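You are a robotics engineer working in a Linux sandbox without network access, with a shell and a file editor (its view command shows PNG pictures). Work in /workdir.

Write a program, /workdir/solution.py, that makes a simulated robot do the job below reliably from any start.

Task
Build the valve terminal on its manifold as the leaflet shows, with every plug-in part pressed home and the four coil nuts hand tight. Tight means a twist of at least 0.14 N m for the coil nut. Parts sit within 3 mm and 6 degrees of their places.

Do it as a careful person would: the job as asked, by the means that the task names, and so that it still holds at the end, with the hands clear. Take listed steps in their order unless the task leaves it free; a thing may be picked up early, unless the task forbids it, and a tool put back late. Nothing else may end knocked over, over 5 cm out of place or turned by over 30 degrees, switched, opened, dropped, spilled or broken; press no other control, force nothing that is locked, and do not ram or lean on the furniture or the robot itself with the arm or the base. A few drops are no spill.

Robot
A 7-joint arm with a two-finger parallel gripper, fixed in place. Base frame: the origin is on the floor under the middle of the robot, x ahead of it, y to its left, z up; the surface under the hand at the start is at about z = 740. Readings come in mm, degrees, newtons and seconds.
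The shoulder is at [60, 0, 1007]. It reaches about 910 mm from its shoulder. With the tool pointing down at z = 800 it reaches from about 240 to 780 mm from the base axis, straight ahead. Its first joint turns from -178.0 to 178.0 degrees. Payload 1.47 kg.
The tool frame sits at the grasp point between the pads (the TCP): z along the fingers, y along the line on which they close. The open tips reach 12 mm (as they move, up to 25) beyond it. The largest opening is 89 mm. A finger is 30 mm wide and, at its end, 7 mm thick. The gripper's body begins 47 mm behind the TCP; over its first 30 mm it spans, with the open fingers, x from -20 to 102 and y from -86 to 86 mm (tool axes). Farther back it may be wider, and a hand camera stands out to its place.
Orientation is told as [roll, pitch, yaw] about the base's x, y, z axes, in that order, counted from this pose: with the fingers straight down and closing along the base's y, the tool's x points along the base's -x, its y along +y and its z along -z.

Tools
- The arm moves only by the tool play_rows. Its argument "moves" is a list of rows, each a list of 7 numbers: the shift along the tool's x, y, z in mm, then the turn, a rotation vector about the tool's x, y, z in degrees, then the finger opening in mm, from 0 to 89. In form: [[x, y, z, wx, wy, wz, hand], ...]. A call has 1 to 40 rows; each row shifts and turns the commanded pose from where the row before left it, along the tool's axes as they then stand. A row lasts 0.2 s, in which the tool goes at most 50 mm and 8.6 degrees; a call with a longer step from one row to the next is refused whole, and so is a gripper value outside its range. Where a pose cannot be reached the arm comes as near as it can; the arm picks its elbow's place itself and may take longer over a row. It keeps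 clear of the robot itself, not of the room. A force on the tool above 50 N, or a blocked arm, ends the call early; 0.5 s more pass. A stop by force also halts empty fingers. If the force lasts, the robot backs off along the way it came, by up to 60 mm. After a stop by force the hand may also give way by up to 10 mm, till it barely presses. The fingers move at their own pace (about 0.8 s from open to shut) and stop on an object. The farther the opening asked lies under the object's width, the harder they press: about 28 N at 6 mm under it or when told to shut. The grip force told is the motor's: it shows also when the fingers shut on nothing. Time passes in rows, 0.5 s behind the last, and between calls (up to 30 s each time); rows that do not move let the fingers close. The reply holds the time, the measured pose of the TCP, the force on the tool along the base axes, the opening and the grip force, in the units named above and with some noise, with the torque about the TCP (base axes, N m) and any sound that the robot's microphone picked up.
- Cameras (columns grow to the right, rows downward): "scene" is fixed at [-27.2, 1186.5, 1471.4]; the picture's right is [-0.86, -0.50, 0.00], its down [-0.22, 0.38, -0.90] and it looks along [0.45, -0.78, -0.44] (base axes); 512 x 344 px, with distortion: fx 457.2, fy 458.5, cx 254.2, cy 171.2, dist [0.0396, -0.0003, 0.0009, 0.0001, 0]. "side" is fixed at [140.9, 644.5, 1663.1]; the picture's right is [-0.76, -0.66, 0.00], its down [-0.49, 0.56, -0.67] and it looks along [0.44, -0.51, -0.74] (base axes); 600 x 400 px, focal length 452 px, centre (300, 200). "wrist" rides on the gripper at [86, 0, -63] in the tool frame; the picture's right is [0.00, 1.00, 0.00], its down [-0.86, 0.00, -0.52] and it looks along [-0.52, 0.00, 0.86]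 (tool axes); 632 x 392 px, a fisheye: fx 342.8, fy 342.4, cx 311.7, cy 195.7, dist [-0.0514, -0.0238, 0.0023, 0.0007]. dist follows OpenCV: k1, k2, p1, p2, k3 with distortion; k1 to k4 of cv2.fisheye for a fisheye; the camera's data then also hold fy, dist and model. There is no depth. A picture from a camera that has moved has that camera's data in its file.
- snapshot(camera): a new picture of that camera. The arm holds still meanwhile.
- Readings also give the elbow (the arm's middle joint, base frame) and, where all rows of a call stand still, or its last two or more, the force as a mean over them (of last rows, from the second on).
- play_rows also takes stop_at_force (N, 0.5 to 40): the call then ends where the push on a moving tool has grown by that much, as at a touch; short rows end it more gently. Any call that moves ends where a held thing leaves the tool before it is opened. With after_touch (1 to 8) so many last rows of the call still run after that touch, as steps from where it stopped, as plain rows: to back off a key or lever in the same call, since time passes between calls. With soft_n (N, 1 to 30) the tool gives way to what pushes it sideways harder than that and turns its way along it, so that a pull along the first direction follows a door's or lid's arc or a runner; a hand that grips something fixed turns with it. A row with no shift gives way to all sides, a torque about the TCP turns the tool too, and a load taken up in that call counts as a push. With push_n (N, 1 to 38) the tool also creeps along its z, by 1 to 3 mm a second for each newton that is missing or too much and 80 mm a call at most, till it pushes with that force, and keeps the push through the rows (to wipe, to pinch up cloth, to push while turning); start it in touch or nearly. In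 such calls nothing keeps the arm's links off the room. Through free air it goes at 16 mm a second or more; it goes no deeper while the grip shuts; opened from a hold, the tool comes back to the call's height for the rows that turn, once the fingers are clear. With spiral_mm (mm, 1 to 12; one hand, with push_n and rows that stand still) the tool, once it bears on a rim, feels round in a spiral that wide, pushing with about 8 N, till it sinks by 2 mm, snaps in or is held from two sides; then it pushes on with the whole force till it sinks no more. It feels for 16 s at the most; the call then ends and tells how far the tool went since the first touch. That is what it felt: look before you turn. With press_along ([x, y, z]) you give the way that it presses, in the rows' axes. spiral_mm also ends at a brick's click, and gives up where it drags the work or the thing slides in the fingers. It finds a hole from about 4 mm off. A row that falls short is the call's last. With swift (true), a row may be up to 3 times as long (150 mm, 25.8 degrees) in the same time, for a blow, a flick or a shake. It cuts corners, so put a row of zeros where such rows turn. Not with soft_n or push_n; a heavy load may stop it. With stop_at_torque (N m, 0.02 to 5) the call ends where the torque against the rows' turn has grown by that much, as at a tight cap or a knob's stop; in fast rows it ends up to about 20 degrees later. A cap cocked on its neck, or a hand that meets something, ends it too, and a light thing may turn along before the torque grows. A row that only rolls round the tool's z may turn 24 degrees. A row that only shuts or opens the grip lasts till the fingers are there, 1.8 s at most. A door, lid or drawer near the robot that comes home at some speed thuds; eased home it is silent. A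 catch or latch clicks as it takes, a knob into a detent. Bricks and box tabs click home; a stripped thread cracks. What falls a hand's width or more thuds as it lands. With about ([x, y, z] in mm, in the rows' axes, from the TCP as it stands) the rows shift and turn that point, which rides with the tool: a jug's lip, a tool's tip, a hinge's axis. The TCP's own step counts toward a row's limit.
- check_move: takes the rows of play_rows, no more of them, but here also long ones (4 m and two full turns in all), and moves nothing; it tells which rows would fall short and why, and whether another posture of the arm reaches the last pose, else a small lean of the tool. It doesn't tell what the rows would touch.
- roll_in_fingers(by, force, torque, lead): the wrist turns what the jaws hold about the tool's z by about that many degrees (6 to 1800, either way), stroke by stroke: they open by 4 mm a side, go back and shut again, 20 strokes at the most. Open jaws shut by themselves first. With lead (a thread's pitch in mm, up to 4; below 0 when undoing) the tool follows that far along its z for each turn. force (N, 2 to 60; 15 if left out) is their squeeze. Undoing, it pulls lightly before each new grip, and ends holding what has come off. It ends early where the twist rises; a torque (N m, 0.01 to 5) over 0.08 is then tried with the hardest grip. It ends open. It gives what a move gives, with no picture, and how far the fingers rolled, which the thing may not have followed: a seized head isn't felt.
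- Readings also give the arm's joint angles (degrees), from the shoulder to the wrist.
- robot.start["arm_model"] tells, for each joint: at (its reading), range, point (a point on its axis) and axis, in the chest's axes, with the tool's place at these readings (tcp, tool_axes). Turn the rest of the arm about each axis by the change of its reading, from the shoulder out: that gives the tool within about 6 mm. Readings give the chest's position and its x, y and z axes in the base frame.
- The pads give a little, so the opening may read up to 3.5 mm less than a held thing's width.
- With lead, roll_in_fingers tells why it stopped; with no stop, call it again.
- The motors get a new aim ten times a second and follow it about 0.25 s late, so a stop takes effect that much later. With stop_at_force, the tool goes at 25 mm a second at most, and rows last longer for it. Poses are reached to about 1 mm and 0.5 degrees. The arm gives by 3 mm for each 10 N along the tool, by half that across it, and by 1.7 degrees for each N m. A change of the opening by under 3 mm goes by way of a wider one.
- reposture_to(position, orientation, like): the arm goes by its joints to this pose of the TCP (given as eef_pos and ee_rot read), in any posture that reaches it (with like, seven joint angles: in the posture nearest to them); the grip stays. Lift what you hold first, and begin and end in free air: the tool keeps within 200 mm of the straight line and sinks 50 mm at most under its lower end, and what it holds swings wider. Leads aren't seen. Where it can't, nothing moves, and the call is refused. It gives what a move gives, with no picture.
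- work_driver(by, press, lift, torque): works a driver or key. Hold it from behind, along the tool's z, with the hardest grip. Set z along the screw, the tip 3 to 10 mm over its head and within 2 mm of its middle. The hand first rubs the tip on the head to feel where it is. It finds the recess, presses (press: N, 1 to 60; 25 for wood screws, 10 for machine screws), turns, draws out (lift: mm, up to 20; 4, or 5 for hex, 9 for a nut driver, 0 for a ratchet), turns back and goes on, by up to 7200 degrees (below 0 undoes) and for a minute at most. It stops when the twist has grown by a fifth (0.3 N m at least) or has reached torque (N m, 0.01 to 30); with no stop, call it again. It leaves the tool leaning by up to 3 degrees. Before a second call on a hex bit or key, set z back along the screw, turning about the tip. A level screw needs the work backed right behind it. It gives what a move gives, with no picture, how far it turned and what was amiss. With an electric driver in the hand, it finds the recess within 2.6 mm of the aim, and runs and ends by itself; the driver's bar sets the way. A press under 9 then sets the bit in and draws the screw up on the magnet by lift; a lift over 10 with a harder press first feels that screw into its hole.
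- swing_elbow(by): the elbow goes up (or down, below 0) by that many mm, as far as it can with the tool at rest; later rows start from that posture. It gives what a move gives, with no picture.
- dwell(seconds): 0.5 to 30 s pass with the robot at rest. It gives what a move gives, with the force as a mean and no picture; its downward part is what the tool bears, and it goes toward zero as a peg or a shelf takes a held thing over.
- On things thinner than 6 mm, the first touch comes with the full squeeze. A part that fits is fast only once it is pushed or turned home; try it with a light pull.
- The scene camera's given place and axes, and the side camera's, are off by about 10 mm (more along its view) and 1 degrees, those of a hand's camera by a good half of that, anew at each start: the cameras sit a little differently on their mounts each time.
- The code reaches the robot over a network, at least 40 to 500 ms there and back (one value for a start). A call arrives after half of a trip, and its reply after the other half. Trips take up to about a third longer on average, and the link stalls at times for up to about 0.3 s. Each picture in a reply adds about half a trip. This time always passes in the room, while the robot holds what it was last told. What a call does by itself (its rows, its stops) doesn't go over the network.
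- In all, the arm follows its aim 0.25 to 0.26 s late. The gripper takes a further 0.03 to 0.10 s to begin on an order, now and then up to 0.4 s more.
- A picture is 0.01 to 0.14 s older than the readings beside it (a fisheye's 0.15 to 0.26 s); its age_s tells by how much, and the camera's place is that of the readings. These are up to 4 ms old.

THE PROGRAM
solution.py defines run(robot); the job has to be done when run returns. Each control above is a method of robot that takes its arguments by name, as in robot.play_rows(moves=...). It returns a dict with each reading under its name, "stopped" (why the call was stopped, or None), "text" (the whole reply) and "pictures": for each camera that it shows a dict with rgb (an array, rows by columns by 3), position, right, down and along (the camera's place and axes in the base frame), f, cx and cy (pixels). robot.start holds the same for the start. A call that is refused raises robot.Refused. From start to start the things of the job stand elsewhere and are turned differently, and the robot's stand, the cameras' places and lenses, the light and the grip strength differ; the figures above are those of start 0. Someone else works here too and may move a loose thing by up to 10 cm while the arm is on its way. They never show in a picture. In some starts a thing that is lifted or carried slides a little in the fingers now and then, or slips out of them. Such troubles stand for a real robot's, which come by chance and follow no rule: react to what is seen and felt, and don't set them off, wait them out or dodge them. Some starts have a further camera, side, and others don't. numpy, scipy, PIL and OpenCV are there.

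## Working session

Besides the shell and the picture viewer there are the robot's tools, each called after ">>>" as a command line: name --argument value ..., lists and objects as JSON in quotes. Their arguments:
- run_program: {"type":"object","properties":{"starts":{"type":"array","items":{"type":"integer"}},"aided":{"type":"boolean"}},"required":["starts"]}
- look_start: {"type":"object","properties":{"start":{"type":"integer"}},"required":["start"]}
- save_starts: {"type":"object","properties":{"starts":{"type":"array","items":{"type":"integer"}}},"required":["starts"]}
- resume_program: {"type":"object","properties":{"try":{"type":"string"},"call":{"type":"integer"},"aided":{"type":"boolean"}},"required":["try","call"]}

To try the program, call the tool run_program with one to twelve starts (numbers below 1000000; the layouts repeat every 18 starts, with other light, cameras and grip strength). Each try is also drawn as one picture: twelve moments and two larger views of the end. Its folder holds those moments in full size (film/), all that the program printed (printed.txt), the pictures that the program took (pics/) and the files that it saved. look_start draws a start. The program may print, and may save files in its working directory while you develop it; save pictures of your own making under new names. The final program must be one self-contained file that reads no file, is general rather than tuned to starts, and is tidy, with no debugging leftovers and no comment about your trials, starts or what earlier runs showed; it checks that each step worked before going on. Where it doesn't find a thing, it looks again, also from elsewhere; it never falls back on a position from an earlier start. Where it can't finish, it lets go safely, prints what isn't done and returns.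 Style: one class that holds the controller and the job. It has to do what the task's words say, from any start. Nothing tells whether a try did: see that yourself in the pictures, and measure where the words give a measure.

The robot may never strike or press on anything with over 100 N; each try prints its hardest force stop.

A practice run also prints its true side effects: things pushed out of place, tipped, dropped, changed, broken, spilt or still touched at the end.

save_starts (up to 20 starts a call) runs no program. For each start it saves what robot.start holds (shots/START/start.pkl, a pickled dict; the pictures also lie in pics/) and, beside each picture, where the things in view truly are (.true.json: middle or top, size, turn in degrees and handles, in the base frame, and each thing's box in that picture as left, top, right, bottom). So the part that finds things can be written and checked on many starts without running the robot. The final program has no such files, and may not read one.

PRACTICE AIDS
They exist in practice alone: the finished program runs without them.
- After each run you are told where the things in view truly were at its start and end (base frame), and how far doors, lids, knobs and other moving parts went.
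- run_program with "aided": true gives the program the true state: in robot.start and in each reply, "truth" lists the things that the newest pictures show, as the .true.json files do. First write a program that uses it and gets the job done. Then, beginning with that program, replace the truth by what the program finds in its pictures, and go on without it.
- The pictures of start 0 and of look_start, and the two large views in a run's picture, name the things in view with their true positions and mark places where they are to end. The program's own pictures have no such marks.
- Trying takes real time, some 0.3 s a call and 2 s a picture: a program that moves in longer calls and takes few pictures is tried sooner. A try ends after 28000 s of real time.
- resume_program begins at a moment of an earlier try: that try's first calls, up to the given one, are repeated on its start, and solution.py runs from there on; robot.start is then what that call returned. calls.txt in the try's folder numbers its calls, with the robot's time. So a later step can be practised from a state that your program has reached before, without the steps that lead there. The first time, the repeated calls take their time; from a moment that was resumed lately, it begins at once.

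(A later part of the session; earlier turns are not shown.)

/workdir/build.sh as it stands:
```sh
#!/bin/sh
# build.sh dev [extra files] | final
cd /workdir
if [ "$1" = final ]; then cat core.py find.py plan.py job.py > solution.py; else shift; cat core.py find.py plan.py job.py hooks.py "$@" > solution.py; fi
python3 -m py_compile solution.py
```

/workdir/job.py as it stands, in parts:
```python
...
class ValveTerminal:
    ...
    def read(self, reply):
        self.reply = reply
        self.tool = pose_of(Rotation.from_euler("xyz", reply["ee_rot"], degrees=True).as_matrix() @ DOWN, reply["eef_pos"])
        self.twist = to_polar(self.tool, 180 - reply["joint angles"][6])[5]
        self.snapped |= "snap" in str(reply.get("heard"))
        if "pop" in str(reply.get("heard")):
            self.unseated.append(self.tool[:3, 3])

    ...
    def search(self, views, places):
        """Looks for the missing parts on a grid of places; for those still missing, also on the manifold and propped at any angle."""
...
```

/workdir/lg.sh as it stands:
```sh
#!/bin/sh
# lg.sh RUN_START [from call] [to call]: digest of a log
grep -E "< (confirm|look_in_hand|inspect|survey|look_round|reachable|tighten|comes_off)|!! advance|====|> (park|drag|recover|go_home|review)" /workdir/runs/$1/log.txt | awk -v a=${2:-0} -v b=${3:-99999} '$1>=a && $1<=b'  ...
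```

```bash
cd /workdir && cat > t47.py <<'EOF'
import glob,re,numpy as np
out=[]
for f in sorted(glob.glob('runs/01[6-9]_start*/log.txt')+glob.glob('runs/02*_start*/log.txt')):
    L=open(f).read().split('\n'); man=None; last=None; kind=None
    for i,l in enumerate(L):
        m=re.search(r'met 0\.\d+ \[([^\]]*)\]',l)
        if m and 'confirm' not in l and 'look_in' not in l: man=np.array(m[1].split(),float)
        m=re.search(r'< reachable_grasp ([a-z ]+) \[([^\]]*)\]',l)
        if m: kind=m[1]; src=m[2].replace('.','').split()[:2]
        m=re.search(r'\} \[([^\]]*)\]',l)
        if m and ' . ' in l: last=np.array(m[1].split(','),float)
        if "!! advance RuntimeError('it slipped" in l and man is not None:
            p=(last-man).round().astype(int); out.append(f"{f[5:8]}/{f[14:-8]} {kind.split()[-1]} {','.join(src)}>{p[0]},{p[1]},{p[2]}")
print(len(out),'; '.join(out))
EOF
python3 t47.py
```

```text
24 017/126 coil 97,-149>96,-130,130; 017/14 nut -160,-320>-64,-231,120; 017/14 nut -101,-331>-120,-318,122; 017/15 valve -154,63>0,88,105; 017/15 coil 37,-511>84,-400,128; 017/19 module -61,505>-40,458,128; 017/23 coil 78,80>82,70,164; 017/28 coil -120,-352>-4,-180,137; 017/28 nut -43,-581>16,45,163; 017/28 nut -161,61>-100,37,120; 017/28 silencer 144,-143>115,-140,133; 017/28 gauge -160,-420>-138,-377,129; 017/30 module 160,135>134,140,123; 017/30 module -160,280>-131,264,126; 017/30 nut 196,-434>114,-451,125; 017/30 gauge -160,-220>-156,-201,130; 019/1001 coil -156,-288>-70,-189,129; 019/1004 nut 199,-320>199,-318,48; 019/1012 plate 247,268>32,56,123; 019/1013 coil -185,-318>-133,-279,132; 019/1013 coil 78,80>79,77,159; 019/1013 coil 283,-271>38,-440,124; 019/1014 silencer 133,-249>-26,-140,122; 019/1014 silencer -11,-137>-165,-281,40
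```

```bash
cd /workdir && ./build.sh dev
```

```text
(no output)
```

>>> run_program --starts '[1012,1001,1006,1007,1008,1009,1010,1017,1018,1019,1020,1021]' --aided true

```text
start 1012: the program ran to its end; ended at 1664 s after 861 calls; force stops 0; side effects: none; picture: runs/022_start1012/film.png
truly, at the start (base frame, mm): solenoid coil middle [466.0, -289.0, 756.0], turned -9.0 degrees; solenoid coil middle [616.0, -501.0, 757.0], turned 92.0 degrees; solenoid coil middle [685.0, -279.0, 753.0], turned -49.0 degrees; solenoid coil middle [524.0, -494.0, 757.0], turned 80.0 degrees; air valve middle [676.0, -219.0, 768.0], turned 115.0 degrees; coil nut middle [450.0, -747.0, 746.0], turned 48.0 degrees; air valve middle [581.0, 174.0, 772.0], turned -5.0 degrees; coil nut middle [629.0, -380.0, 746.0], turned 1.0 degrees; air valve middle [547.0, 305.0, 768.0], turned -56.0 degrees; coil nut middle [480.0, -343.0, 752.0], turned 112.0 degrees; air valve middle [578.0, 46.0, 772.0], turned 77.0 degrees; coil nut middle [579.0, -636.0, 750.0], turned -63.0 degrees; blanking plate middle [781.0, 52.0, 750.0], turned 140.0 degrees; bus module middle [652.0, -75.0, 766.0], turned 63.0 degrees; silencer middle [631.0, -450.0, 768.0], turned 140.0 degrees; silencer middle [374.0, -429.0, 764.0], turned 142.0 degrees
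truly, at the end (base frame, mm): solenoid coil middle [553.0, -308.0, 809.0], turned -91.0 degrees; solenoid coil middle [554.0, -263.0, 809.0], turned -90.0 degrees; solenoid coil middle [553.0, -170.0, 809.0], turned -91.0 degrees; solenoid coil middle [553.0, -124.0, 809.0], turned -91.0 degrees; air valve middle [534.0, -124.0, 802.0], turned -91.0 degrees; coil nut middle [549.0, -308.0, 828.0], turned 13.0 degrees; air valve middle [534.0, -170.0, 802.0], turned -90.0 degrees; coil nut middle [549.0, -124.0, 828.0], turned 92.0 degrees; air valve middle [534.0, -262.0, 802.0], turned -91.0 degrees; coil nut middle [549.0, -170.0, 828.0], turned -127.0 degrees; air valve middle [534.0, -308.0, 802.0], turned -90.0 degrees; coil nut middle [549.0, -262.0, 828.0], turned 99.0 degrees; blanking plate middle [534.0, -216.0, 784.0], turned -90.0 degrees; bus module middle [534.0, -75.0, 800.0], turned -90.0 degrees; silencer middle [512.0, -351.0, 786.0], turned -139.0 degrees; silencer middle [556.0, -351.0, 786.0], turned -124.0 degrees
blanking plate: it slipped out of the fingers
nut: it slipped out of the fingers
time 1664 cpu 52 MB 284 pics 100

start 1001: the program ran to its end; ended at 1278 s after 767 calls; force stops 0; side effects: none; picture: runs/022_start1001/film.png
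truly, at the start (base frame, mm): solenoid coil middle [378.0, -405.0, 753.0], turned -57.0 degrees; solenoid coil middle [763.0, -424.0, 753.0], turned 5.0 degrees; solenoid coil middle [375.0, -606.0, 753.0], turned -155.0 degrees; solenoid coil middle [541.0, -552.0, 757.0], turned -88.0 degrees; air valve middle [374.0, 83.0, 768.0], turned -130.0 degrees; coil nut middle [633.0, -148.0, 746.0], turned 97.0 degrees; air valve middle [527.0, 239.0, 772.0], turned -174.0 degrees; coil nut middle [686.0, -147.0, 746.0], turned 65.0 degrees; air valve middle [508.0, 120.0, 772.0], turned -61.0 degrees; coil nut middle [433.0, -307.0, 746.0], turned -90.0 degrees; air valve middle [610.0, 268.0, 772.0], turned -116.0 degrees; coil nut middle [429.0, -626.0, 746.0], turned -33.0 degrees; blanking plate middle [725.0, 186.0, 750.0], turned 170.0 degrees; bus module middle [379.0, 174.0, 766.0], turned 0.0 degrees; silencer middle [668.0, -263.0, 764.0], turned 128.0 degrees; silencer middle [488.0, -250.0, 770.0], turned 24.0 degrees
truly, at the end (base frame, mm): solenoid coil middle [553.0, -70.0, 809.0], turned -89.0 degrees; solenoid coil middle [553.0, -208.0, 809.0], turned -91.0 degrees; solenoid coil middle [554.0, -25.0, 809.0], turned -91.0 degrees; solenoid coil middle [553.0, -163.0, 809.0], turned -91.0 degrees; air valve middle [534.0, -24.0, 802.0], turned -91.0 degrees; coil nut middle [549.0, -70.0, 828.0], turned 17.0 degrees; air valve middle [534.0, -70.0, 802.0], turned -89.0 degrees; coil nut middle [549.0, -24.0, 828.0], turned 154.0 degrees; air valve middle [534.0, -162.0, 802.0], turned -91.0 degrees; coil nut middle [549.0, -162.0, 828.0], turned -89.0 degrees; air valve middle [534.0, -208.0, 802.0], turned -91.0 degrees; coil nut middle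 [549.0, -208.0, 828.0], turned -31.0 degrees; blanking plate middle [534.0, -116.0, 784.0], turned -90.0 degrees; bus module middle [534.0, 25.0, 800.0], turned -90.0 degrees; silencer middle [556.0, -251.0, 786.0], turned -9.0 degrees; silencer middle [512.0, -251.0, 786.0], turned -169.0 degrees
blanking plate: it slipped out of the fingers
time 1278 cpu 44 MB 287 pics 90

start 1006: the program ran to its end; ended at 1307 s after 738 calls; force stops 0; side effects: none; picture: runs/022_start1006/film.png
truly, at the start (base frame, mm): solenoid coil middle [780.0, -179.0, 753.0], turned 105.0 degrees; solenoid coil middle [609.0, -456.0, 753.0], turned -65.0 degrees; solenoid coil middle [378.0, 34.0, 753.0], turned 70.0 degrees; solenoid coil middle [629.0, -51.0, 753.0], turned 138.0 degrees; air valve middle [291.0, 292.0, 768.0], turned 57.0 degrees; coil nut middle [454.0, 4.0, 746.0], turned -146.0 degrees; air valve middle [543.0, 594.0, 768.0], turned -37.0 degrees; coil nut middle [496.0, -201.0, 750.0], turned 66.0 degrees; air valve middle [626.0, 223.0, 768.0], turned -138.0 degrees; coil nut middle [409.0, -355.0, 746.0], turned 44.0 degrees; air valve middle [509.0, 462.0, 772.0], turned 179.0 degrees; coil nut middle [550.0, -332.0, 750.0], turned -38.0 degrees; blanking plate middle [638.0, 117.0, 750.0], turned 169.0 degrees; bus module middle [621.0, 470.0, 770.0], turned 20.0 degrees; silencer middle [695.0, 169.0, 764.0], turned -137.0 degrees; silencer middle [716.0, -27.0, 764.0], turned -23.0 degrees
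truly, at the end (base frame, mm): solenoid coil middle [553.0, -8.0, 809.0], turned -91.0 degrees; solenoid coil middle [554.0, 38.0, 809.0], turned -90.0 degrees; solenoid coil middle [553.0, 129.0, 809.0], turned -91.0 degrees; solenoid coil middle [553.0, 177.0, 809.0], turned -89.0 degrees; air valve middle [534.0, 176.0, 802.0], turned -89.0 degrees; coil nut middle [549.0, -8.0, 828.0], turned -26.0 degrees; air valve middle [534.0, 130.0, 802.0], turned -91.0 degrees; coil nut middle [549.0, 38.0, 828.0], turned 29.0 degrees; air valve middle [534.0, 38.0, 802.0], turned -90.0 degrees; coil nut middle [549.0, 130.0, 828.0], turned 118.0 degrees; air valve middle [534.0, -8.0, 802.0], turned -90.0 degrees; coil nut middle [549.0, 176.0, 828.0], turned -148.0 degrees; blanking plate middle [534.0, 84.0, 784.0], turned -90.0 degrees; bus module middle [534.0, 225.0, 800.0], turned -90.0 degrees; silencer middle [512.0, -51.0, 786.0], turned -102.0 degrees; silencer middle [556.0, -51.0, 786.0], turned -95.0 degrees
bus module: the fingers did not close on it
time 1307 cpu 42 MB 285 pics 86

start 1007: the program ran to its end; ended at 1555 s after 816 calls; force stops 0; side effects: none; picture: runs/022_start1007/film.png
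truly, at the start (base frame, mm): solenoid coil middle [611.0, -213.0, 757.0], turned -158.0 degrees; solenoid coil middle [708.0, 21.0, 753.0], turned 35.0 degrees; solenoid coil middle [821.0, -313.0, 753.0], turned 165.0 degrees; solenoid coil middle [515.0, -361.0, 757.0], turned -113.0 degrees; air valve middle [554.0, 386.0, 772.0], turned -61.0 degrees; coil nut middle [367.0, -124.0, 746.0], turned 59.0 degrees; air valve middle [355.0, 492.0, 768.0], turned 142.0 degrees; coil nut middle [655.0, 20.0, 746.0], turned -21.0 degrees; air valve middle [605.0, 559.0, 768.0], turned 175.0 degrees; coil nut middle [423.0, -276.0, 746.0], turned 58.0 degrees; air valve middle [619.0, 208.0, 768.0], turned -16.0 degrees; coil nut middle [515.0, -256.0, 750.0], turned 167.0 degrees; blanking plate middle [645.0, 103.0, 750.0], turned -86.0 degrees; bus module middle [800.0, 359.0, 766.0], turned -148.0 degrees; silencer middle [484.0, 37.0, 770.0], turned 129.0 degrees; silencer middle [795.0, -226.0, 764.0], turned 61.0 degrees
truly, at the end (base frame, mm): solenoid coil middle [553.0, 38.0, 809.0], turned -91.0 degrees; solenoid coil middle [553.0, 130.0, 809.0], turned -90.0 degrees; solenoid coil middle [554.0, -8.0, 809.0], turned -90.0 degrees; solenoid coil middle [554.0, 176.0, 809.0], turned -90.0 degrees; air valve middle [534.0, 176.0, 802.0], turned -90.0 degrees; coil nut middle [549.0, -8.0, 828.0], turned 62.0 degrees; air valve middle [534.0, 130.0, 802.0], turned -90.0 degrees; coil nut middle [549.0, 176.0, 828.0], turned -73.0 degrees; air valve middle [534.0, 38.0, 802.0], turned -91.0 degrees; coil nut middle [549.0, 38.0, 828.0], turned -78.0 degrees; air valve middle [534.0, -8.0, 802.0], turned -90.0 degrees; coil nut middle [549.0, 130.0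, 828.0], turned -131.0 degrees; blanking plate middle [534.0, 84.0, 784.0], turned -90.0 degrees; bus module middle [534.0, 225.0, 800.0], turned -90.0 degrees; silencer middle [556.0, -51.0, 786.0], turned -170.0 degrees; silencer middle [512.0, -51.0, 786.0], turned 122.0 degrees
time 1555 cpu 45 MB 287 pics 93

start 1008: the program ran to its end; ended at 2773 s after 1695 calls; force stops 0; side effects: vt nut on the floor; picture: runs/022_start1008/film.png
truly, at the start (base frame, mm): solenoid coil middle [681.0, -116.0, 753.0], turned 56.0 degrees; solenoid coil middle [690.0, -33.0, 753.0], turned -153.0 degrees; solenoid coil middle [832.0, -390.0, 753.0], turned 35.0 degrees; solenoid coil middle [835.0, -301.0, 753.0], turned -18.0 degrees; air valve middle [700.0, 132.0, 768.0], turned 35.0 degrees; coil nut middle [751.0, -84.0, 746.0], turned 15.0 degrees; air valve middle [670.0, 287.0, 772.0], turned 161.0 degrees; coil nut middle [683.0, 61.0, 746.0], turned 144.0 degrees; air valve middle [364.0, 317.0, 768.0], turned 44.0 degrees; coil nut middle [627.0, -278.0, 750.0], turned -140.0 degrees; air valve middle [689.0, 527.0, 768.0], turned 50.0 degrees; coil nut middle [448.0, -45.0, 746.0], turned 13.0 degrees; blanking plate middle [478.0, 27.0, 750.0], turned 90.0 degrees; bus module middle [658.0, 210.0, 769.0], turned 117.0 degrees; silencer middle [533.0, -101.0, 770.0], turned -104.0 degrees; silencer middle [469.0, -265.0, 764.0], turned 42.0 degrees
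truly, at the end (base frame, mm): solenoid coil middle [603.0, 79.0, 809.0], turned -91.0 degrees; solenoid coil middle [603.0, 126.0, 809.0], turned -90.0 degrees; solenoid coil middle [603.0, -58.0, 809.0], turned -90.0 degrees; solenoid coil middle [604.0, -12.0, 809.0], turned -92.0 degrees; air valve middle [584.0, 126.0, 802.0], turned -90.0 degrees; coil nut middle [599.0, -12.0, 828.0], turned 102.0 degrees; air valve middle [584.0, 80.0, 802.0], turned -91.0 degrees; coil nut middle [599.0, 79.0, 828.0], turned 81.0 degrees; air valve middle [584.0, -12.0, 802.0], turned -91.0 degrees; coil nut middle [-49.0, 318.0, 11.0], turned 109.0 degrees; air valve middle [584.0, -58.0, 802.0], turned -90.0 degrees; coil nut middle [599.0, 126.0, 828.0], turned 30.0 degrees; blanking plate middle [584.0, 34.0, 784.0], turned -90.0 degrees; bus module middle [584.0, 175.0, 800.0], turned -90.0 degrees; silencer middle [533.0, -101.0, 770.0], turned -104.0 degrees; silencer middle [448.0, -252.0, 748.0], turned 45.0 degrees
coil: it slipped out of the fingers
coil: it slipped out of the fingers
coil: it slipped out of the fingers
nut: it slipped out of the fingers
Stopped, as the nut could not be built in. Not done: nut, silencer, silencer, gauge.
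time 2773 cpu 336 MB 398 pics 403

start 1009: the program ran to its end; ended at 1265 s after 725 calls; force stops 0; side effects: none; picture: runs/022_start1009/film.png
truly, at the start (base frame, mm): solenoid coil middle [673.0, 138.0, 753.0], turned 110.0 degrees; solenoid coil middle [637.0, 12.0, 753.0], turned -83.0 degrees; solenoid coil middle [678.0, -35.0, 753.0], turned -110.0 degrees; solenoid coil middle [494.0, -306.0, 757.0], turned -106.0 degrees; air valve middle [566.0, 403.0, 772.0], turned 49.0 degrees; coil nut middle [432.0, -97.0, 746.0], turned 103.0 degrees; air valve middle [632.0, 216.0, 768.0], turned -94.0 degrees; coil nut middle [596.0, -200.0, 750.0], turned -162.0 degrees; air valve middle [796.0, 387.0, 768.0], turned 171.0 degrees; coil nut middle [492.0, -386.0, 746.0], turned 133.0 degrees; air valve middle [693.0, 270.0, 768.0], turned -87.0 degrees; coil nut middle [417.0, -173.0, 746.0], turned -26.0 degrees; blanking plate middle [504.0, 401.0, 754.0], turned 14.0 degrees; bus module middle [474.0, 639.0, 766.0], turned 73.0 degrees; silencer middle [447.0, -153.0, 748.0], turned 59.0 degrees; silencer middle [800.0, -261.0, 764.0], turned -9.0 degrees
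truly, at the end (base frame, mm): solenoid coil middle [553.0, 41.0, 809.0], turned -91.0 degrees; solenoid coil middle [553.0, 87.0, 809.0], turned -92.0 degrees; solenoid coil middle [554.0, 179.0, 809.0], turned -91.0 degrees; solenoid coil middle [554.0, 225.0, 809.0], turned -92.0 degrees; air valve middle [534.0, 226.0, 802.0], turned -91.0 degrees; coil nut middle [549.0, 179.0, 828.0], turned 167.0 degrees; air valve middle [534.0, 180.0, 802.0], turned -91.0 degrees; coil nut middle [549.0, 226.0, 828.0], turned 71.0 degrees; air valve middle [534.0, 88.0, 802.0], turned -91.0 degrees; coil nut middle [549.0, 87.0, 828.0], turned -3.0 degrees; air valve middle [534.0, 42.0, 802.0], turned -91.0 degrees; coil nut middle [549.0, 42.0, 828.0], turned -109.0 degrees; blanking plate middle [534.0, 134.0, 784.0], turned -90.0 degrees; bus module middle [534.0, 275.0, 800.0], turned -90.0 degrees; silencer middle [512.0, -1.0, 786.0], turned -12.0 degrees; silencer middle [556.0, -1.0, 786.0], turned 77.0 degrees
time 1265 cpu 41 MB 284 pics 81

start 1010: the program ran to its end; ended at 1634 s after 768 calls; force stops 0; side effects: none; picture: runs/022_start1010/film.png
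truly, at the start (base frame, mm): solenoid coil middle [335.0, -147.0, 753.0], turned 160.0 degrees; solenoid coil middle [409.0, -194.0, 753.0], turned 125.0 degrees; solenoid coil middle [512.0, -282.0, 757.0], turned 138.0 degrees; solenoid coil middle [783.0, -312.0, 753.0], turned -25.0 degrees; air valve middle [375.0, 182.0, 768.0], turned 132.0 degrees; coil nut middle [492.0, -341.0, 750.0], turned 174.0 degrees; air valve middle [655.0, 188.0, 768.0], turned -30.0 degrees; coil nut middle [612.0, -162.0, 746.0], turned 77.0 degrees; air valve middle [800.0, 414.0, 768.0], turned 114.0 degrees; coil nut middle [672.0, 27.0, 746.0], turned 56.0 degrees; air valve middle [476.0, 431.0, 772.0], turned 98.0 degrees; coil nut middle [421.0, -398.0, 746.0], turned -82.0 degrees; blanking plate middle [420.0, 81.0, 750.0], turned 167.0 degrees; bus module middle [785.0, 280.0, 766.0], turned 63.0 degrees; silencer middle [386.0, -350.0, 764.0], turned -6.0 degrees; silencer middle [445.0, 17.0, 764.0], turned -142.0 degrees
truly, at the end (base frame, mm): solenoid coil middle [554.0, -13.0, 809.0], turned -92.0 degrees; solenoid coil middle [554.0, 125.0, 809.0], turned -92.0 degrees; solenoid coil middle [553.0, 80.0, 809.0], turned -91.0 degrees; solenoid coil middle [553.0, -58.0, 809.0], turned -92.0 degrees; air valve middle [534.0, 126.0, 802.0], turned -91.0 degrees; coil nut middle [549.0, -58.0, 828.0], turned 124.0 degrees; air valve middle [534.0, 80.0, 802.0], turned -91.0 degrees; coil nut middle [549.0, 80.0, 828.0], turned 15.0 degrees; air valve middle [534.0, -12.0, 802.0], turned -91.0 degrees; coil nut middle [549.0, 126.0, 828.0], turned -37.0 degrees; air valve middle [534.0, -58.0, 802.0], turned -91.0 degrees; coil nut middle [549.0, -12.0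, 828.0], turned 156.0 degrees; blanking plate middle [534.0, 34.0, 784.0], turned -90.0 degrees; bus module middle [534.0, 175.0, 800.0], turned -90.0 degrees; silencer middle [556.0, -101.0, 786.0], turned 151.0 degrees; silencer middle [512.0, -101.0, 786.0], turned 125.0 degrees
time 1634 cpu 43 MB 285 pics 89

start 1017: the program ran to its end; ended at 1518 s after 792 calls; force stops 0; side effects: none; picture: runs/022_start1017/film.png
truly, at the start (base frame, mm): solenoid coil middle [645.0, -18.0, 753.0], turned -167.0 degrees; solenoid coil middle [788.0, -406.0, 753.0], turned -96.0 degrees; solenoid coil middle [585.0, -490.0, 753.0], turned -157.0 degrees; solenoid coil middle [393.0, -198.0, 753.0], turned -17.0 degrees; air valve middle [406.0, 395.0, 768.0], turned -78.0 degrees; coil nut middle [761.0, -267.0, 746.0], turned -131.0 degrees; air valve middle [816.0, 339.0, 768.0], turned -176.0 degrees; coil nut middle [701.0, -117.0, 746.0], turned -70.0 degrees; air valve middle [774.0, 474.0, 768.0], turned 159.0 degrees; coil nut middle [444.0, -285.0, 746.0], turned -178.0 degrees; air valve middle [420.0, 242.0, 768.0], turned 137.0 degrees; coil nut middle [586.0, -361.0, 750.0], turned -11.0 degrees; blanking plate middle [621.0, 194.0, 750.0], turned 161.0 degrees; bus module middle [460.0, 566.0, 766.0], turned -172.0 degrees; silencer middle [653.0, 33.0, 764.0], turned 100.0 degrees; silencer middle [425.0, -5.0, 764.0], turned 19.0 degrees
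truly, at the end (base frame, mm): solenoid coil middle [553.0, 129.0, 809.0], turned -91.0 degrees; solenoid coil middle [553.0, -9.0, 809.0], turned -91.0 degrees; solenoid coil middle [553.0, 37.0, 809.0], turned -91.0 degrees; solenoid coil middle [553.0, 175.0, 809.0], turned -91.0 degrees; air valve middle [534.0, 176.0, 802.0], turned -91.0 degrees; coil nut middle [549.0, -8.0, 828.0], turned -146.0 degrees; air valve middle [534.0, 130.0, 802.0], turned -91.0 degrees; coil nut middle [549.0, 176.0, 828.0], turned 23.0 degrees; air valve middle [534.0, 38.0, 802.0], turned -91.0 degrees; coil nut middle [549.0, 129.0, 828.0], turned 163.0 degrees; air valve middle [534.0, -8.0, 802.0], turned -91.0 degrees; coil nut middle [549.0, 38.0, 828.0], turned -158.0 degrees; blanking plate middle [534.0, 84.0, 784.0], turned -90.0 degrees; bus module middle [534.0, 225.0, 800.0], turned -90.0 degrees; silencer middle [556.0, -51.0, 786.0], turned 25.0 degrees; silencer middle [512.0, -51.0, 786.0], turned 50.0 degrees
time 1518 cpu 45 MB 284 pics 93

start 1018: the program ran to its end; ended at 2208 s after 1126 calls; force stops 0; side effects: none; picture: runs/022_start1018/film.png
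truly, at the start (base frame, mm): solenoid coil middle [580.0, -365.0, 753.0], turned 164.0 degrees; solenoid coil middle [638.0, -364.0, 753.0], turned -176.0 degrees; solenoid coil middle [414.0, -168.0, 753.0], turned -36.0 degrees; solenoid coil middle [528.0, -256.0, 757.0], turned -113.0 degrees; air valve middle [686.0, 226.0, 768.0], turned 6.0 degrees; coil nut middle [704.0, 84.0, 746.0], turned 151.0 degrees; air valve middle [647.0, 353.0, 768.0], turned 67.0 degrees; coil nut middle [492.0, -398.0, 746.0], turned -158.0 degrees; air valve middle [512.0, 579.0, 772.0], turned 13.0 degrees; coil nut middle [370.0, 74.0, 746.0], turned 156.0 degrees; air valve middle [710.0, 439.0, 768.0], turned -86.0 degrees; coil nut middle [643.0, 144.0, 746.0], turned -48.0 degrees; blanking plate middle [606.0, 286.0, 753.0], turned 91.0 degrees; bus module middle [370.0, 307.0, 766.0], turned 120.0 degrees; silencer middle [302.0, 69.0, 764.0], turned 53.0 degrees; silencer middle [678.0, 41.0, 764.0], turned 140.0 degrees
truly, at the end (base frame, mm): solenoid coil middle [553.0, 137.0, 809.0], turned -92.0 degrees; solenoid coil middle [553.0, 91.0, 809.0], turned -91.0 degrees; solenoid coil middle [554.0, 275.0, 809.0], turned -91.0 degrees; solenoid coil middle [553.0, 230.0, 809.0], turned -90.0 degrees; air valve middle [534.0, 276.0, 802.0], turned -91.0 degrees; coil nut middle [549.0, 230.0, 828.0], turned -90.0 degrees; air valve middle [534.0, 230.0, 802.0], turned -90.0 degrees; coil nut middle [549.0, 92.0, 828.0], turned 41.0 degrees; air valve middle [534.0, 138.0, 802.0], turned -91.0 degrees; coil nut middle [549.0, 138.0, 828.0], turned -26.0 degrees; air valve middle [534.0, 92.0, 802.0], turned -91.0 degrees; coil nut middle [549.0, 276.0,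 828.0], turned -95.0 degrees; blanking plate middle [534.0, 184.0, 784.0], turned -90.0 degrees; bus module middle [534.0, 325.0, 800.0], turned -90.0 degrees; silencer middle [512.0, 49.0, 786.0], turned -67.0 degrees; silencer middle [556.0, 49.0, 786.0], turned -67.0 degrees
blanking plate: the fingers did not close on it
red valve: it slipped out of the fingers
coil: it slipped out of the fingers
coil: it slipped out of the fingers
nut: it slipped out of the fingers
nut: the fingers did not close on it
nut: it is upside down
time 2208 cpu 82 MB 352 pics 166

start 1019: the program ran to its end; ended at 1386 s after 822 calls; force stops 0; side effects: none; picture: runs/022_start1019/film.png
truly, at the start (base frame, mm): solenoid coil middle [378.0, -405.0, 753.0], turned -57.0 degrees; solenoid coil middle [763.0, -424.0, 753.0], turned 5.0 degrees; solenoid coil middle [375.0, -606.0, 753.0], turned -155.0 degrees; solenoid coil middle [541.0, -552.0, 757.0], turned -88.0 degrees; air valve middle [374.0, 83.0, 768.0], turned -130.0 degrees; coil nut middle [633.0, -148.0, 746.0], turned 97.0 degrees; air valve middle [527.0, 239.0, 772.0], turned -174.0 degrees; coil nut middle [686.0, -147.0, 746.0], turned 65.0 degrees; air valve middle [508.0, 120.0, 772.0], turned -61.0 degrees; coil nut middle [433.0, -307.0, 746.0], turned -90.0 degrees; air valve middle [610.0, 268.0, 772.0], turned -116.0 degrees; coil nut middle [429.0, -626.0, 746.0], turned -33.0 degrees; blanking plate middle [725.0, 186.0, 750.0], turned 170.0 degrees; bus module middle [379.0, 174.0, 766.0], turned 0.0 degrees; silencer middle [668.0, -263.0, 764.0], turned 128.0 degrees; silencer middle [488.0, -250.0, 770.0], turned 24.0 degrees
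truly, at the end (base frame, mm): solenoid coil middle [553.0, -25.0, 809.0], turned -92.0 degrees; solenoid coil middle [553.0, -208.0, 809.0], turned -92.0 degrees; solenoid coil middle [553.0, -71.0, 809.0], turned -91.0 degrees; solenoid coil middle [553.0, -162.0, 809.0], turned -93.0 degrees; air valve middle [534.0, -24.0, 802.0], turned -91.0 degrees; coil nut middle [549.0, -70.0, 828.0], turned 38.0 degrees; air valve middle [534.0, -70.0, 802.0], turned -91.0 degrees; coil nut middle [549.0, -24.0, 828.0], turned 154.0 degrees; air valve middle [534.0, -162.0, 802.0], turned -91.0 degrees; coil nut middle [549.0, -163.0, 828.0], turned -92.0 degrees; air valve middle [534.0, -208.0, 802.0], turned -91.0 degrees; coil nut middle [549.0, -208.0, 828.0], turned -40.0 degrees; blanking plate middle [534.0, -116.0, 784.0], turned -90.0 degrees; bus module middle [534.0, 25.0, 800.0], turned -90.0 degrees; silencer middle [556.0, -251.0, 786.0], turned 3.0 degrees; silencer middle [512.0, -251.0, 786.0], turned 1.0 degrees
nut: the fingers did not close on it
time 1386 cpu 45 MB 284 pics 90

start 1020: the program ran to its end; ended at 1339 s after 808 calls; force stops 0; side effects: none; picture: runs/022_start1020/film.png
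truly, at the start (base frame, mm): solenoid coil middle [603.0, -110.0, 753.0], turned -81.0 degrees; solenoid coil middle [378.0, -373.0, 753.0], turned -23.0 degrees; solenoid coil middle [633.0, -171.0, 753.0], turned -112.0 degrees; solenoid coil middle [511.0, -276.0, 757.0], turned -174.0 degrees; air valve middle [583.0, 294.0, 772.0], turned -119.0 degrees; coil nut middle [632.0, -37.0, 746.0], turned 132.0 degrees; air valve middle [647.0, 485.0, 768.0], turned -134.0 degrees; coil nut middle [388.0, -441.0, 746.0], turned 112.0 degrees; air valve middle [678.0, 34.0, 768.0], turned 126.0 degrees; coil nut middle [760.0, -309.0, 746.0], turned -79.0 degrees; air valve middle [459.0, -12.0, 771.0], turned -43.0 degrees; coil nut middle [731.0, -451.0, 746.0], turned -22.0 degrees; blanking plate middle [401.0, 150.0, 750.0], turned 111.0 degrees; bus module middle [695.0, 119.0, 766.0], turned 97.0 degrees; silencer middle [717.0, -114.0, 764.0], turned 47.0 degrees; silencer middle [539.0, -521.0, 748.0], turned 177.0 degrees
truly, at the end (base frame, mm): solenoid coil middle [553.0, -109.0, 809.0], turned -91.0 degrees; solenoid coil middle [553.0, -63.0, 809.0], turned -91.0 degrees; solenoid coil middle [553.0, 75.0, 809.0], turned -90.0 degrees; solenoid coil middle [553.0, 30.0, 809.0], turned -89.0 degrees; air valve middle [534.0, 76.0, 802.0], turned -90.0 degrees; coil nut middle [549.0, 76.0, 828.0], turned 54.0 degrees; air valve middle [534.0, 30.0, 802.0], turned -90.0 degrees; coil nut middle [549.0, 30.0, 828.0], turned 162.0 degrees; air valve middle [534.0, -62.0, 802.0], turned -91.0 degrees; coil nut middle [549.0, -63.0, 828.0], turned -134.0 degrees; air valve middle [534.0, -108.0, 802.0], turned -91.0 degrees; coil nut middle [549.0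, -108.0, 828.0], turned -31.0 degrees; blanking plate middle [534.0, -16.0, 784.0], turned -90.0 degrees; bus module middle [534.0, 125.0, 800.0], turned -90.0 degrees; silencer middle [556.0, -151.0, 786.0], turned 88.0 degrees; silencer middle [512.0, -151.0, 786.0], turned -85.0 degrees
time 1339 cpu 45 MB 284 pics 87

start 1021: the program ran to its end; ended at 1522 s after 854 calls; force stops 0; side effects: none; picture: runs/022_start1021/film.png
truly, at the start (base frame, mm): solenoid coil middle [502.0, -297.0, 757.0], turned -38.0 degrees; solenoid coil middle [521.0, -433.0, 753.0], turned 141.0 degrees; solenoid coil middle [635.0, 45.0, 753.0], turned -165.0 degrees; solenoid coil middle [516.0, -360.0, 757.0], turned -153.0 degrees; air valve middle [661.0, 338.0, 772.0], turned 45.0 degrees; coil nut middle [417.0, 5.0, 746.0], turned -140.0 degrees; air valve middle [674.0, 251.0, 768.0], turned -141.0 degrees; coil nut middle [605.0, -40.0, 746.0], turned 62.0 degrees; air valve middle [457.0, 175.0, 771.0], turned 65.0 degrees; coil nut middle [751.0, -210.0, 746.0], turned 160.0 degrees; air valve middle [381.0, 240.0, 768.0], turned -118.0 degrees; coil nut middle [630.0, -217.0, 750.0], turned -8.0 degrees; blanking plate middle [543.0, 616.0, 750.0], turned -169.0 degrees; bus module middle [664.0, 167.0, 766.0], turned 89.0 degrees; silencer middle [517.0, -151.0, 768.0], turned -28.0 degrees; silencer middle [695.0, -16.0, 764.0], turned 16.0 degrees
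truly, at the end (base frame, mm): solenoid coil middle [553.0, 129.0, 809.0], turned -91.0 degrees; solenoid coil middle [553.0, 38.0, 809.0], turned -93.0 degrees; solenoid coil middle [553.0, -9.0, 809.0], turned -91.0 degrees; solenoid coil middle [553.0, 175.0, 809.0], turned -91.0 degrees; air valve middle [534.0, 176.0, 802.0], turned -91.0 degrees; coil nut middle [549.0, 176.0, 828.0], turned 56.0 degrees; air valve middle [534.0, 130.0, 802.0], turned -91.0 degrees; coil nut middle [549.0, 130.0, 828.0], turned 51.0 degrees; air valve middle [534.0, 38.0, 802.0], turned -91.0 degrees; coil nut middle [549.0, -8.0, 828.0], turned 148.0 degrees; air valve middle [534.0, -8.0, 802.0], turned -91.0 degrees; coil nut middle [549.0, 37.0, 828.0], turned -40.0 degrees; blanking plate middle [534.0, 84.0, 784.0], turned -90.0 degrees; bus module middle [534.0, 225.0, 800.0], turned -90.0 degrees; silencer middle [556.0, -51.0, 786.0], turned 4.0 degrees; silencer middle [512.0, -51.0, 786.0], turned -71.0 degrees
coil: the fingers did not close on it
coil: the fingers did not close on it
time 1522 cpu 49 MB 287 pics 95
```

```bash
cd /workdir; n=$(grep -n "!! advance RuntimeError('it slipped" runs/022_start1008/log.txt | tail -1 | cut -d: -f1); sed -n "$((n-16)),$((n))p" runs/022_start1008/log.txt | sed -E 's/ J [-0-9 ]*//; s/  +/ /g' | cut -c1-230; ./lg.sh 022_start1008 | tail -12 | cut -c1-150
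```

```text
 625 1012 < confirm True met 0.93 rate 47 moved [ 0.4 0.5 -0. ] ERR [ 0.1 0.3 -0.3] yaw 0.0 tilt 0/0 cpu 0.1
 626 1013 . {'moves': 2} [626.8, -278.0, 841.8] [0.2, -0.1, 86.2] F [-0.2, -0.2, -0.6]Tz -0.03 w 39.5 0.0 
 627 1014 . {'moves': 2} [627.7, -277.3, 843.0] [0.2, -0.1, 86.2] F [0.6, -0.4, 0.3]Tz 0.0 w 39.5 0.1 
 628 1015 . {'moves': 2} [627.0, -278.2, 843.3] [-0.2, 0.2, 86.2] F [0.3, -0.5, -0.2]Tz 0.0 w 39.5 0.1 
 629 1019 . {'moves': 4, 'stop_at_force': 6} [627.7, -276.2, 773.7] [-0.2, 0.2, 85.7] F [-0.5, -0.5, -0.3]Tz 0.0 w 39.5 0.1 
 630 1020 . {'moves': 2} [627.8, -276.2, 773.6] [0.2, -0.1, 85.7] F [0.02, -0.1, 0.01]Tz 0.0 w 21.1 27.4 
 631 1022 . {'moves': 4} [627.2, -276.5, 788.2] [0.2, -0.1, 85.7] F [0.1, 0.0, -0.2]Tz 0.01 w 21.1 27.9 
 631 1022 > advance 
 631 1022 > bring_over 
 633 1030 . {'moves': 40} [601.5, 125.4, 905.2] [0.0, -0.2, -0.3] F [0.04, 0.07, -0.2]Tz 0.0 w 21.1 28.0 
 633 1030 > look_in_hand 
 634 1030 picture 125
 634 1030 < look_in_hand badly True met 0.91 moved [-0.2 0. 4.9] pitch 0.2 new ERR [ 1.3 0.4 -0.6] yaw 0.0 tilt 0/0 old ERR [1. 0.4 4.3] yaw 0.0 tilt 0/0 cpu 0.1
 634 1030 > park 
 637 1035 . {'moves': 39} [522.7, 147.3, 896.9] [-0.1, 0.2, -114.7] F [0.0, 0.1, 0.6]Tz 0.01 w 0.0 23.0 STOP stopped in row 19: the held thing left the tool; the commanded pose is now the measured on {'heard': 'thud', 'stopped in 
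 637 1035 !! park RuntimeError('it slipped out of the fingers')
 637 1035 !! advance RuntimeError('it slipped out of the fingers')
 923 1547 < look_in_hand badly False met 0.68 moved [-0. 0. 1.1] pitch -0.3 new ERR [-0.4 -0. 0.9] yaw 0.0 tilt 1/1 old ERR [-0.5 -0. 2. ] yaw 0.0 til
 980 1661 < tighten None coil ERR [-0.4 -0.2 0.5] yaw 2.0 tilt 0/0 nut ERR [ 0.1 -0.2 0.5] yaw 0.0 tilt 0/0
 992 1676 < inspect -0.1 [ 74.6 39. 100. -0.1 -0.4] ERR [ 0.1 -0.2 0.5] yaw 0.0 tilt 0/0
1091 1798 < survey 3 missing {'nut': 1} 
1094 1837 > go_home 
1195 1964 < survey 3 missing {'nut': 1} 
1294 2116 < survey 3 missing {'nut': 1} 
1393 2267 < survey 3 missing {'nut': 1} 
1446 2360 > go_home 
1496 2438 < survey 3 missing {'nut': 1} 
1595 2590 < survey 3 missing {'nut': 1} 
1694 2741 < survey 3 missing {'nut': 1} 
```

```bash
cd /workdir && cat > t48.py <<'EOF'
import glob,re,numpy as np,collections
out=collections.defaultdict(list); n=collections.Counter()
for f in sorted(glob.glob('runs/01[6-9]_start*/log.txt')+glob.glob('runs/022_start*/log.txt')):
    kind=None
    for l in open(f):
        m=re.search(r'< reachable_grasp ([a-z ]+) \[.*hold \[([^\]]*)\]',l)
        if m: kind=m[1].split()[-1]; hz=m[2].split()[2]; n[kind]+=1; seq=0
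        m=re.search(r'< look_in_hand badly (\w+) met (\S+) moved \[([^\]]*)\] pitch (\S+)',l)
        if m:
            d=np.linalg.norm(np.array(m[3].split(),float))
            if d>3 or m[1]=='True': out[kind].append(f"{d:.0f}{'B' if m[1]=='True' else ''}"+(f'({hz})' if kind=='nut' else ''))
        if "!! advance RuntimeError('it slipped" in l: out[kind].append('X')
for k in n: print(k,n[k],' '.join(out[k]))
EOF
python3 t48.py; grep -h "< reachable_grasp nut" runs/022_start10{06,07,09}/log.txt | cut -c14-130 | head -6
```

```text
module 69 5 6 X 3 X 3 X 6 1B 7B 5 1B 3
plate 57 X X X
valve 245 0B 4 7 10B 0B 1B 6 X 5 4 1B 3 4 8B 0B 7 7 7 4 3 0B 7 X 7 3 4
coil 240 3 4 3 X X X X 3 X 4 3 X X X 0B 3 X X 5 X X X
nut 223 0B(29.4) 0B(29.4) 2B(29.4) 3(31.9) X X X 4B(30.7) 0B(30.7) X X X 5B(29.4) X X 3(29.4) X
silencer 93 5 4 2B 5 X 4 X X 4 16B 0B
gauge 52 5 3B X X
   < reachable_grasp nut [  16. -416.    9.] cost 0.3 lean 0 tilt 0 twist 306 w 22/40 hold [ 0.   0.  29.4] cpu 0.1
   < reachable_grasp nut [-125. -439.    6.] cost 0.3 lean 0 tilt 0 twist 132 w 22/40 hold [ 0.   0.  29.4] cpu 0.1
   < reachable_grasp nut [ -38. -285.    9.] cost 0.3 lean 0 tilt 0 twist 207 w 22/40 hold [ 0.   0.  29.4] cpu 0.1
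   < reachable_grasp nut [-80. -80.   6.] cost 0.5 lean 0 tilt 0 twist 27 w 22/40 hold [-9.   0.  29.4] cpu 0.1
   < reachable_grasp nut [121. -64.   6.] cost 0.3 lean 0 tilt 0 twist 213 w 22/40 hold [ 0.   0.  29.4] cpu 0.1
   < reachable_grasp nut [ -19. -340.    9.] cost 0.3 lean 0 tilt 0 twist 130 w 22/40 hold [ 0.   0.  29.4] cpu 0.1
```

```bash
cd /workdir && cat > t49.py <<'EOF'
import glob,re,sys,numpy as np,collections
ST={'bus':(0,141),'v1':(10,92),'v2':(10,46),'pl':(0,0),'v4':(10,-46),'v5':(10,-92),'s1':(22,-135),'s2':(-22,-135),'g':(0,-176)}
ctx=collections.Counter()
for f in sorted(sum([glob.glob(f'runs/{r}_start*/log.txt') for r in sys.argv[1:]],[])):
    man=None; ev=collections.defaultdict(str); stack={}
    for l in open(f):
        m=re.search(r'met 0\.\d+ \[([^\]]*)\]',l)
        if m and 'confirm' not in l and 'look_in' not in l: man=np.array(m[1].split(),float)
        m=re.match(r' *\d+ +\d+ ( *)> (\w+)',l)
        if m: stack[len(m[1])]=m[2]
        h=re.search(r"'heard': '([^']*)'",l); m=re.match(r' *\d+ +\d+ ( *)\. .*?\} \[([^\]]*)\]',l)
        if h and m and ('snap' in h[1] or 'pop' in h[1]):
            p=np.array(m[2].split(','),float)-man; k=min(ST,key=lambda k:np.hypot(p[0]-ST[k][0],p[1]-ST[k][1])); w=stack.get(len(m[1])-1)
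            ev[k]+=''.join(x[0] for x in re.findall('snap|pop',h[1]))+' '
            if 'pop' in h[1]: ctx[w,h[1]]+=1
    print(f[5:-8],{k:ev[k][-14:] for k in ST if not ev[k].strip().endswith('s') and k[0]!='s' or k[0]=='s' and 'p' in ev[k]},(ev['s1']+ev['s2']).count('s'),end=' | ')
print(ctx)
EOF
python3 t49.py 019 022
```

```text
019_start1000 {} 2 | 019_start1001 {'g': ''} 1 | 019_start1002 {} 2 | 019_start1003 {} 2 | 019_start1004 {} 2 | 019_start1005 {} 2 | 019_start1011 {} 2 | 019_start1012 {'v1': '', 'v2': '', 'pl': '', 'v4': '', 'v5': '', 'g': ''} 0 | 019_start1013 {'v4': 's p s p s p '} 2 | 019_start1014 {} 2 | 019_start1015 {'v2': 's p s p '} 2 | 019_start1016 {'v5': 's p s p '} 2 | 022_start1001 {} 2 | 022_start1006 {} 2 | 022_start1007 {} 2 | 022_start1008 {'g': ''} 0 | 022_start1009 {} 2 | 022_start1010 {} 2 | 022_start1012 {} 2 | 022_start1017 {} 2 | 022_start1018 {} 2 | 022_start1019 {} 2 | 022_start1020 {} 2 | 022_start1021 {} 2 | Counter({('tighten', 'pop'): 107, ('start_nut', 'pop'): 47, ('plug_in', 'pop'): 39, (None, 'pop'): 5})
```

```bash
cd /workdir && sed -e 's/^    print(f\[5.*/    [ctx.update([("seq",a+b) for a,b in zip(e.split(),e.split()[1:])]+[("first",e.split()[0])]) for k,e in ev.items() if e and k[0]!="s"]/' t49.py > t50.py && python3 t50.py 016 017 019 022; grep -ho "'heard': '[^']*'" runs/0{17,19,22}_start*/log.txt | sort | uniq -c; echo "snap heard within press:"; for f in runs/022_start*/log.txt; do awk '/> press /{p=1;n++} /> (inspect|advance|fetch)/{p=0} p&&/snap/{s++} END{printf "%d/%d ", s, n}' $f; done
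```

```text
Counter({('seq', 'sp'): 387, ('seq', 'ps'): 380, ('first', 's'): 325, ('tighten', 'pop'): 199, ('start_nut', 'pop'): 106, ('plug_in', 'pop'): 73, (None, 'pop'): 5, ('bring_over', 'pop'): 3, ('park', 'pop'): 1})
    303 'heard': 'pop'
    611 'heard': 'snap'
      8 'heard': 'thud'
snap heard within press:
0/5 0/6 0/5 1/4 0/5 2/5 1/6 0/7 0/6 0/6 0/7 1/8 
```

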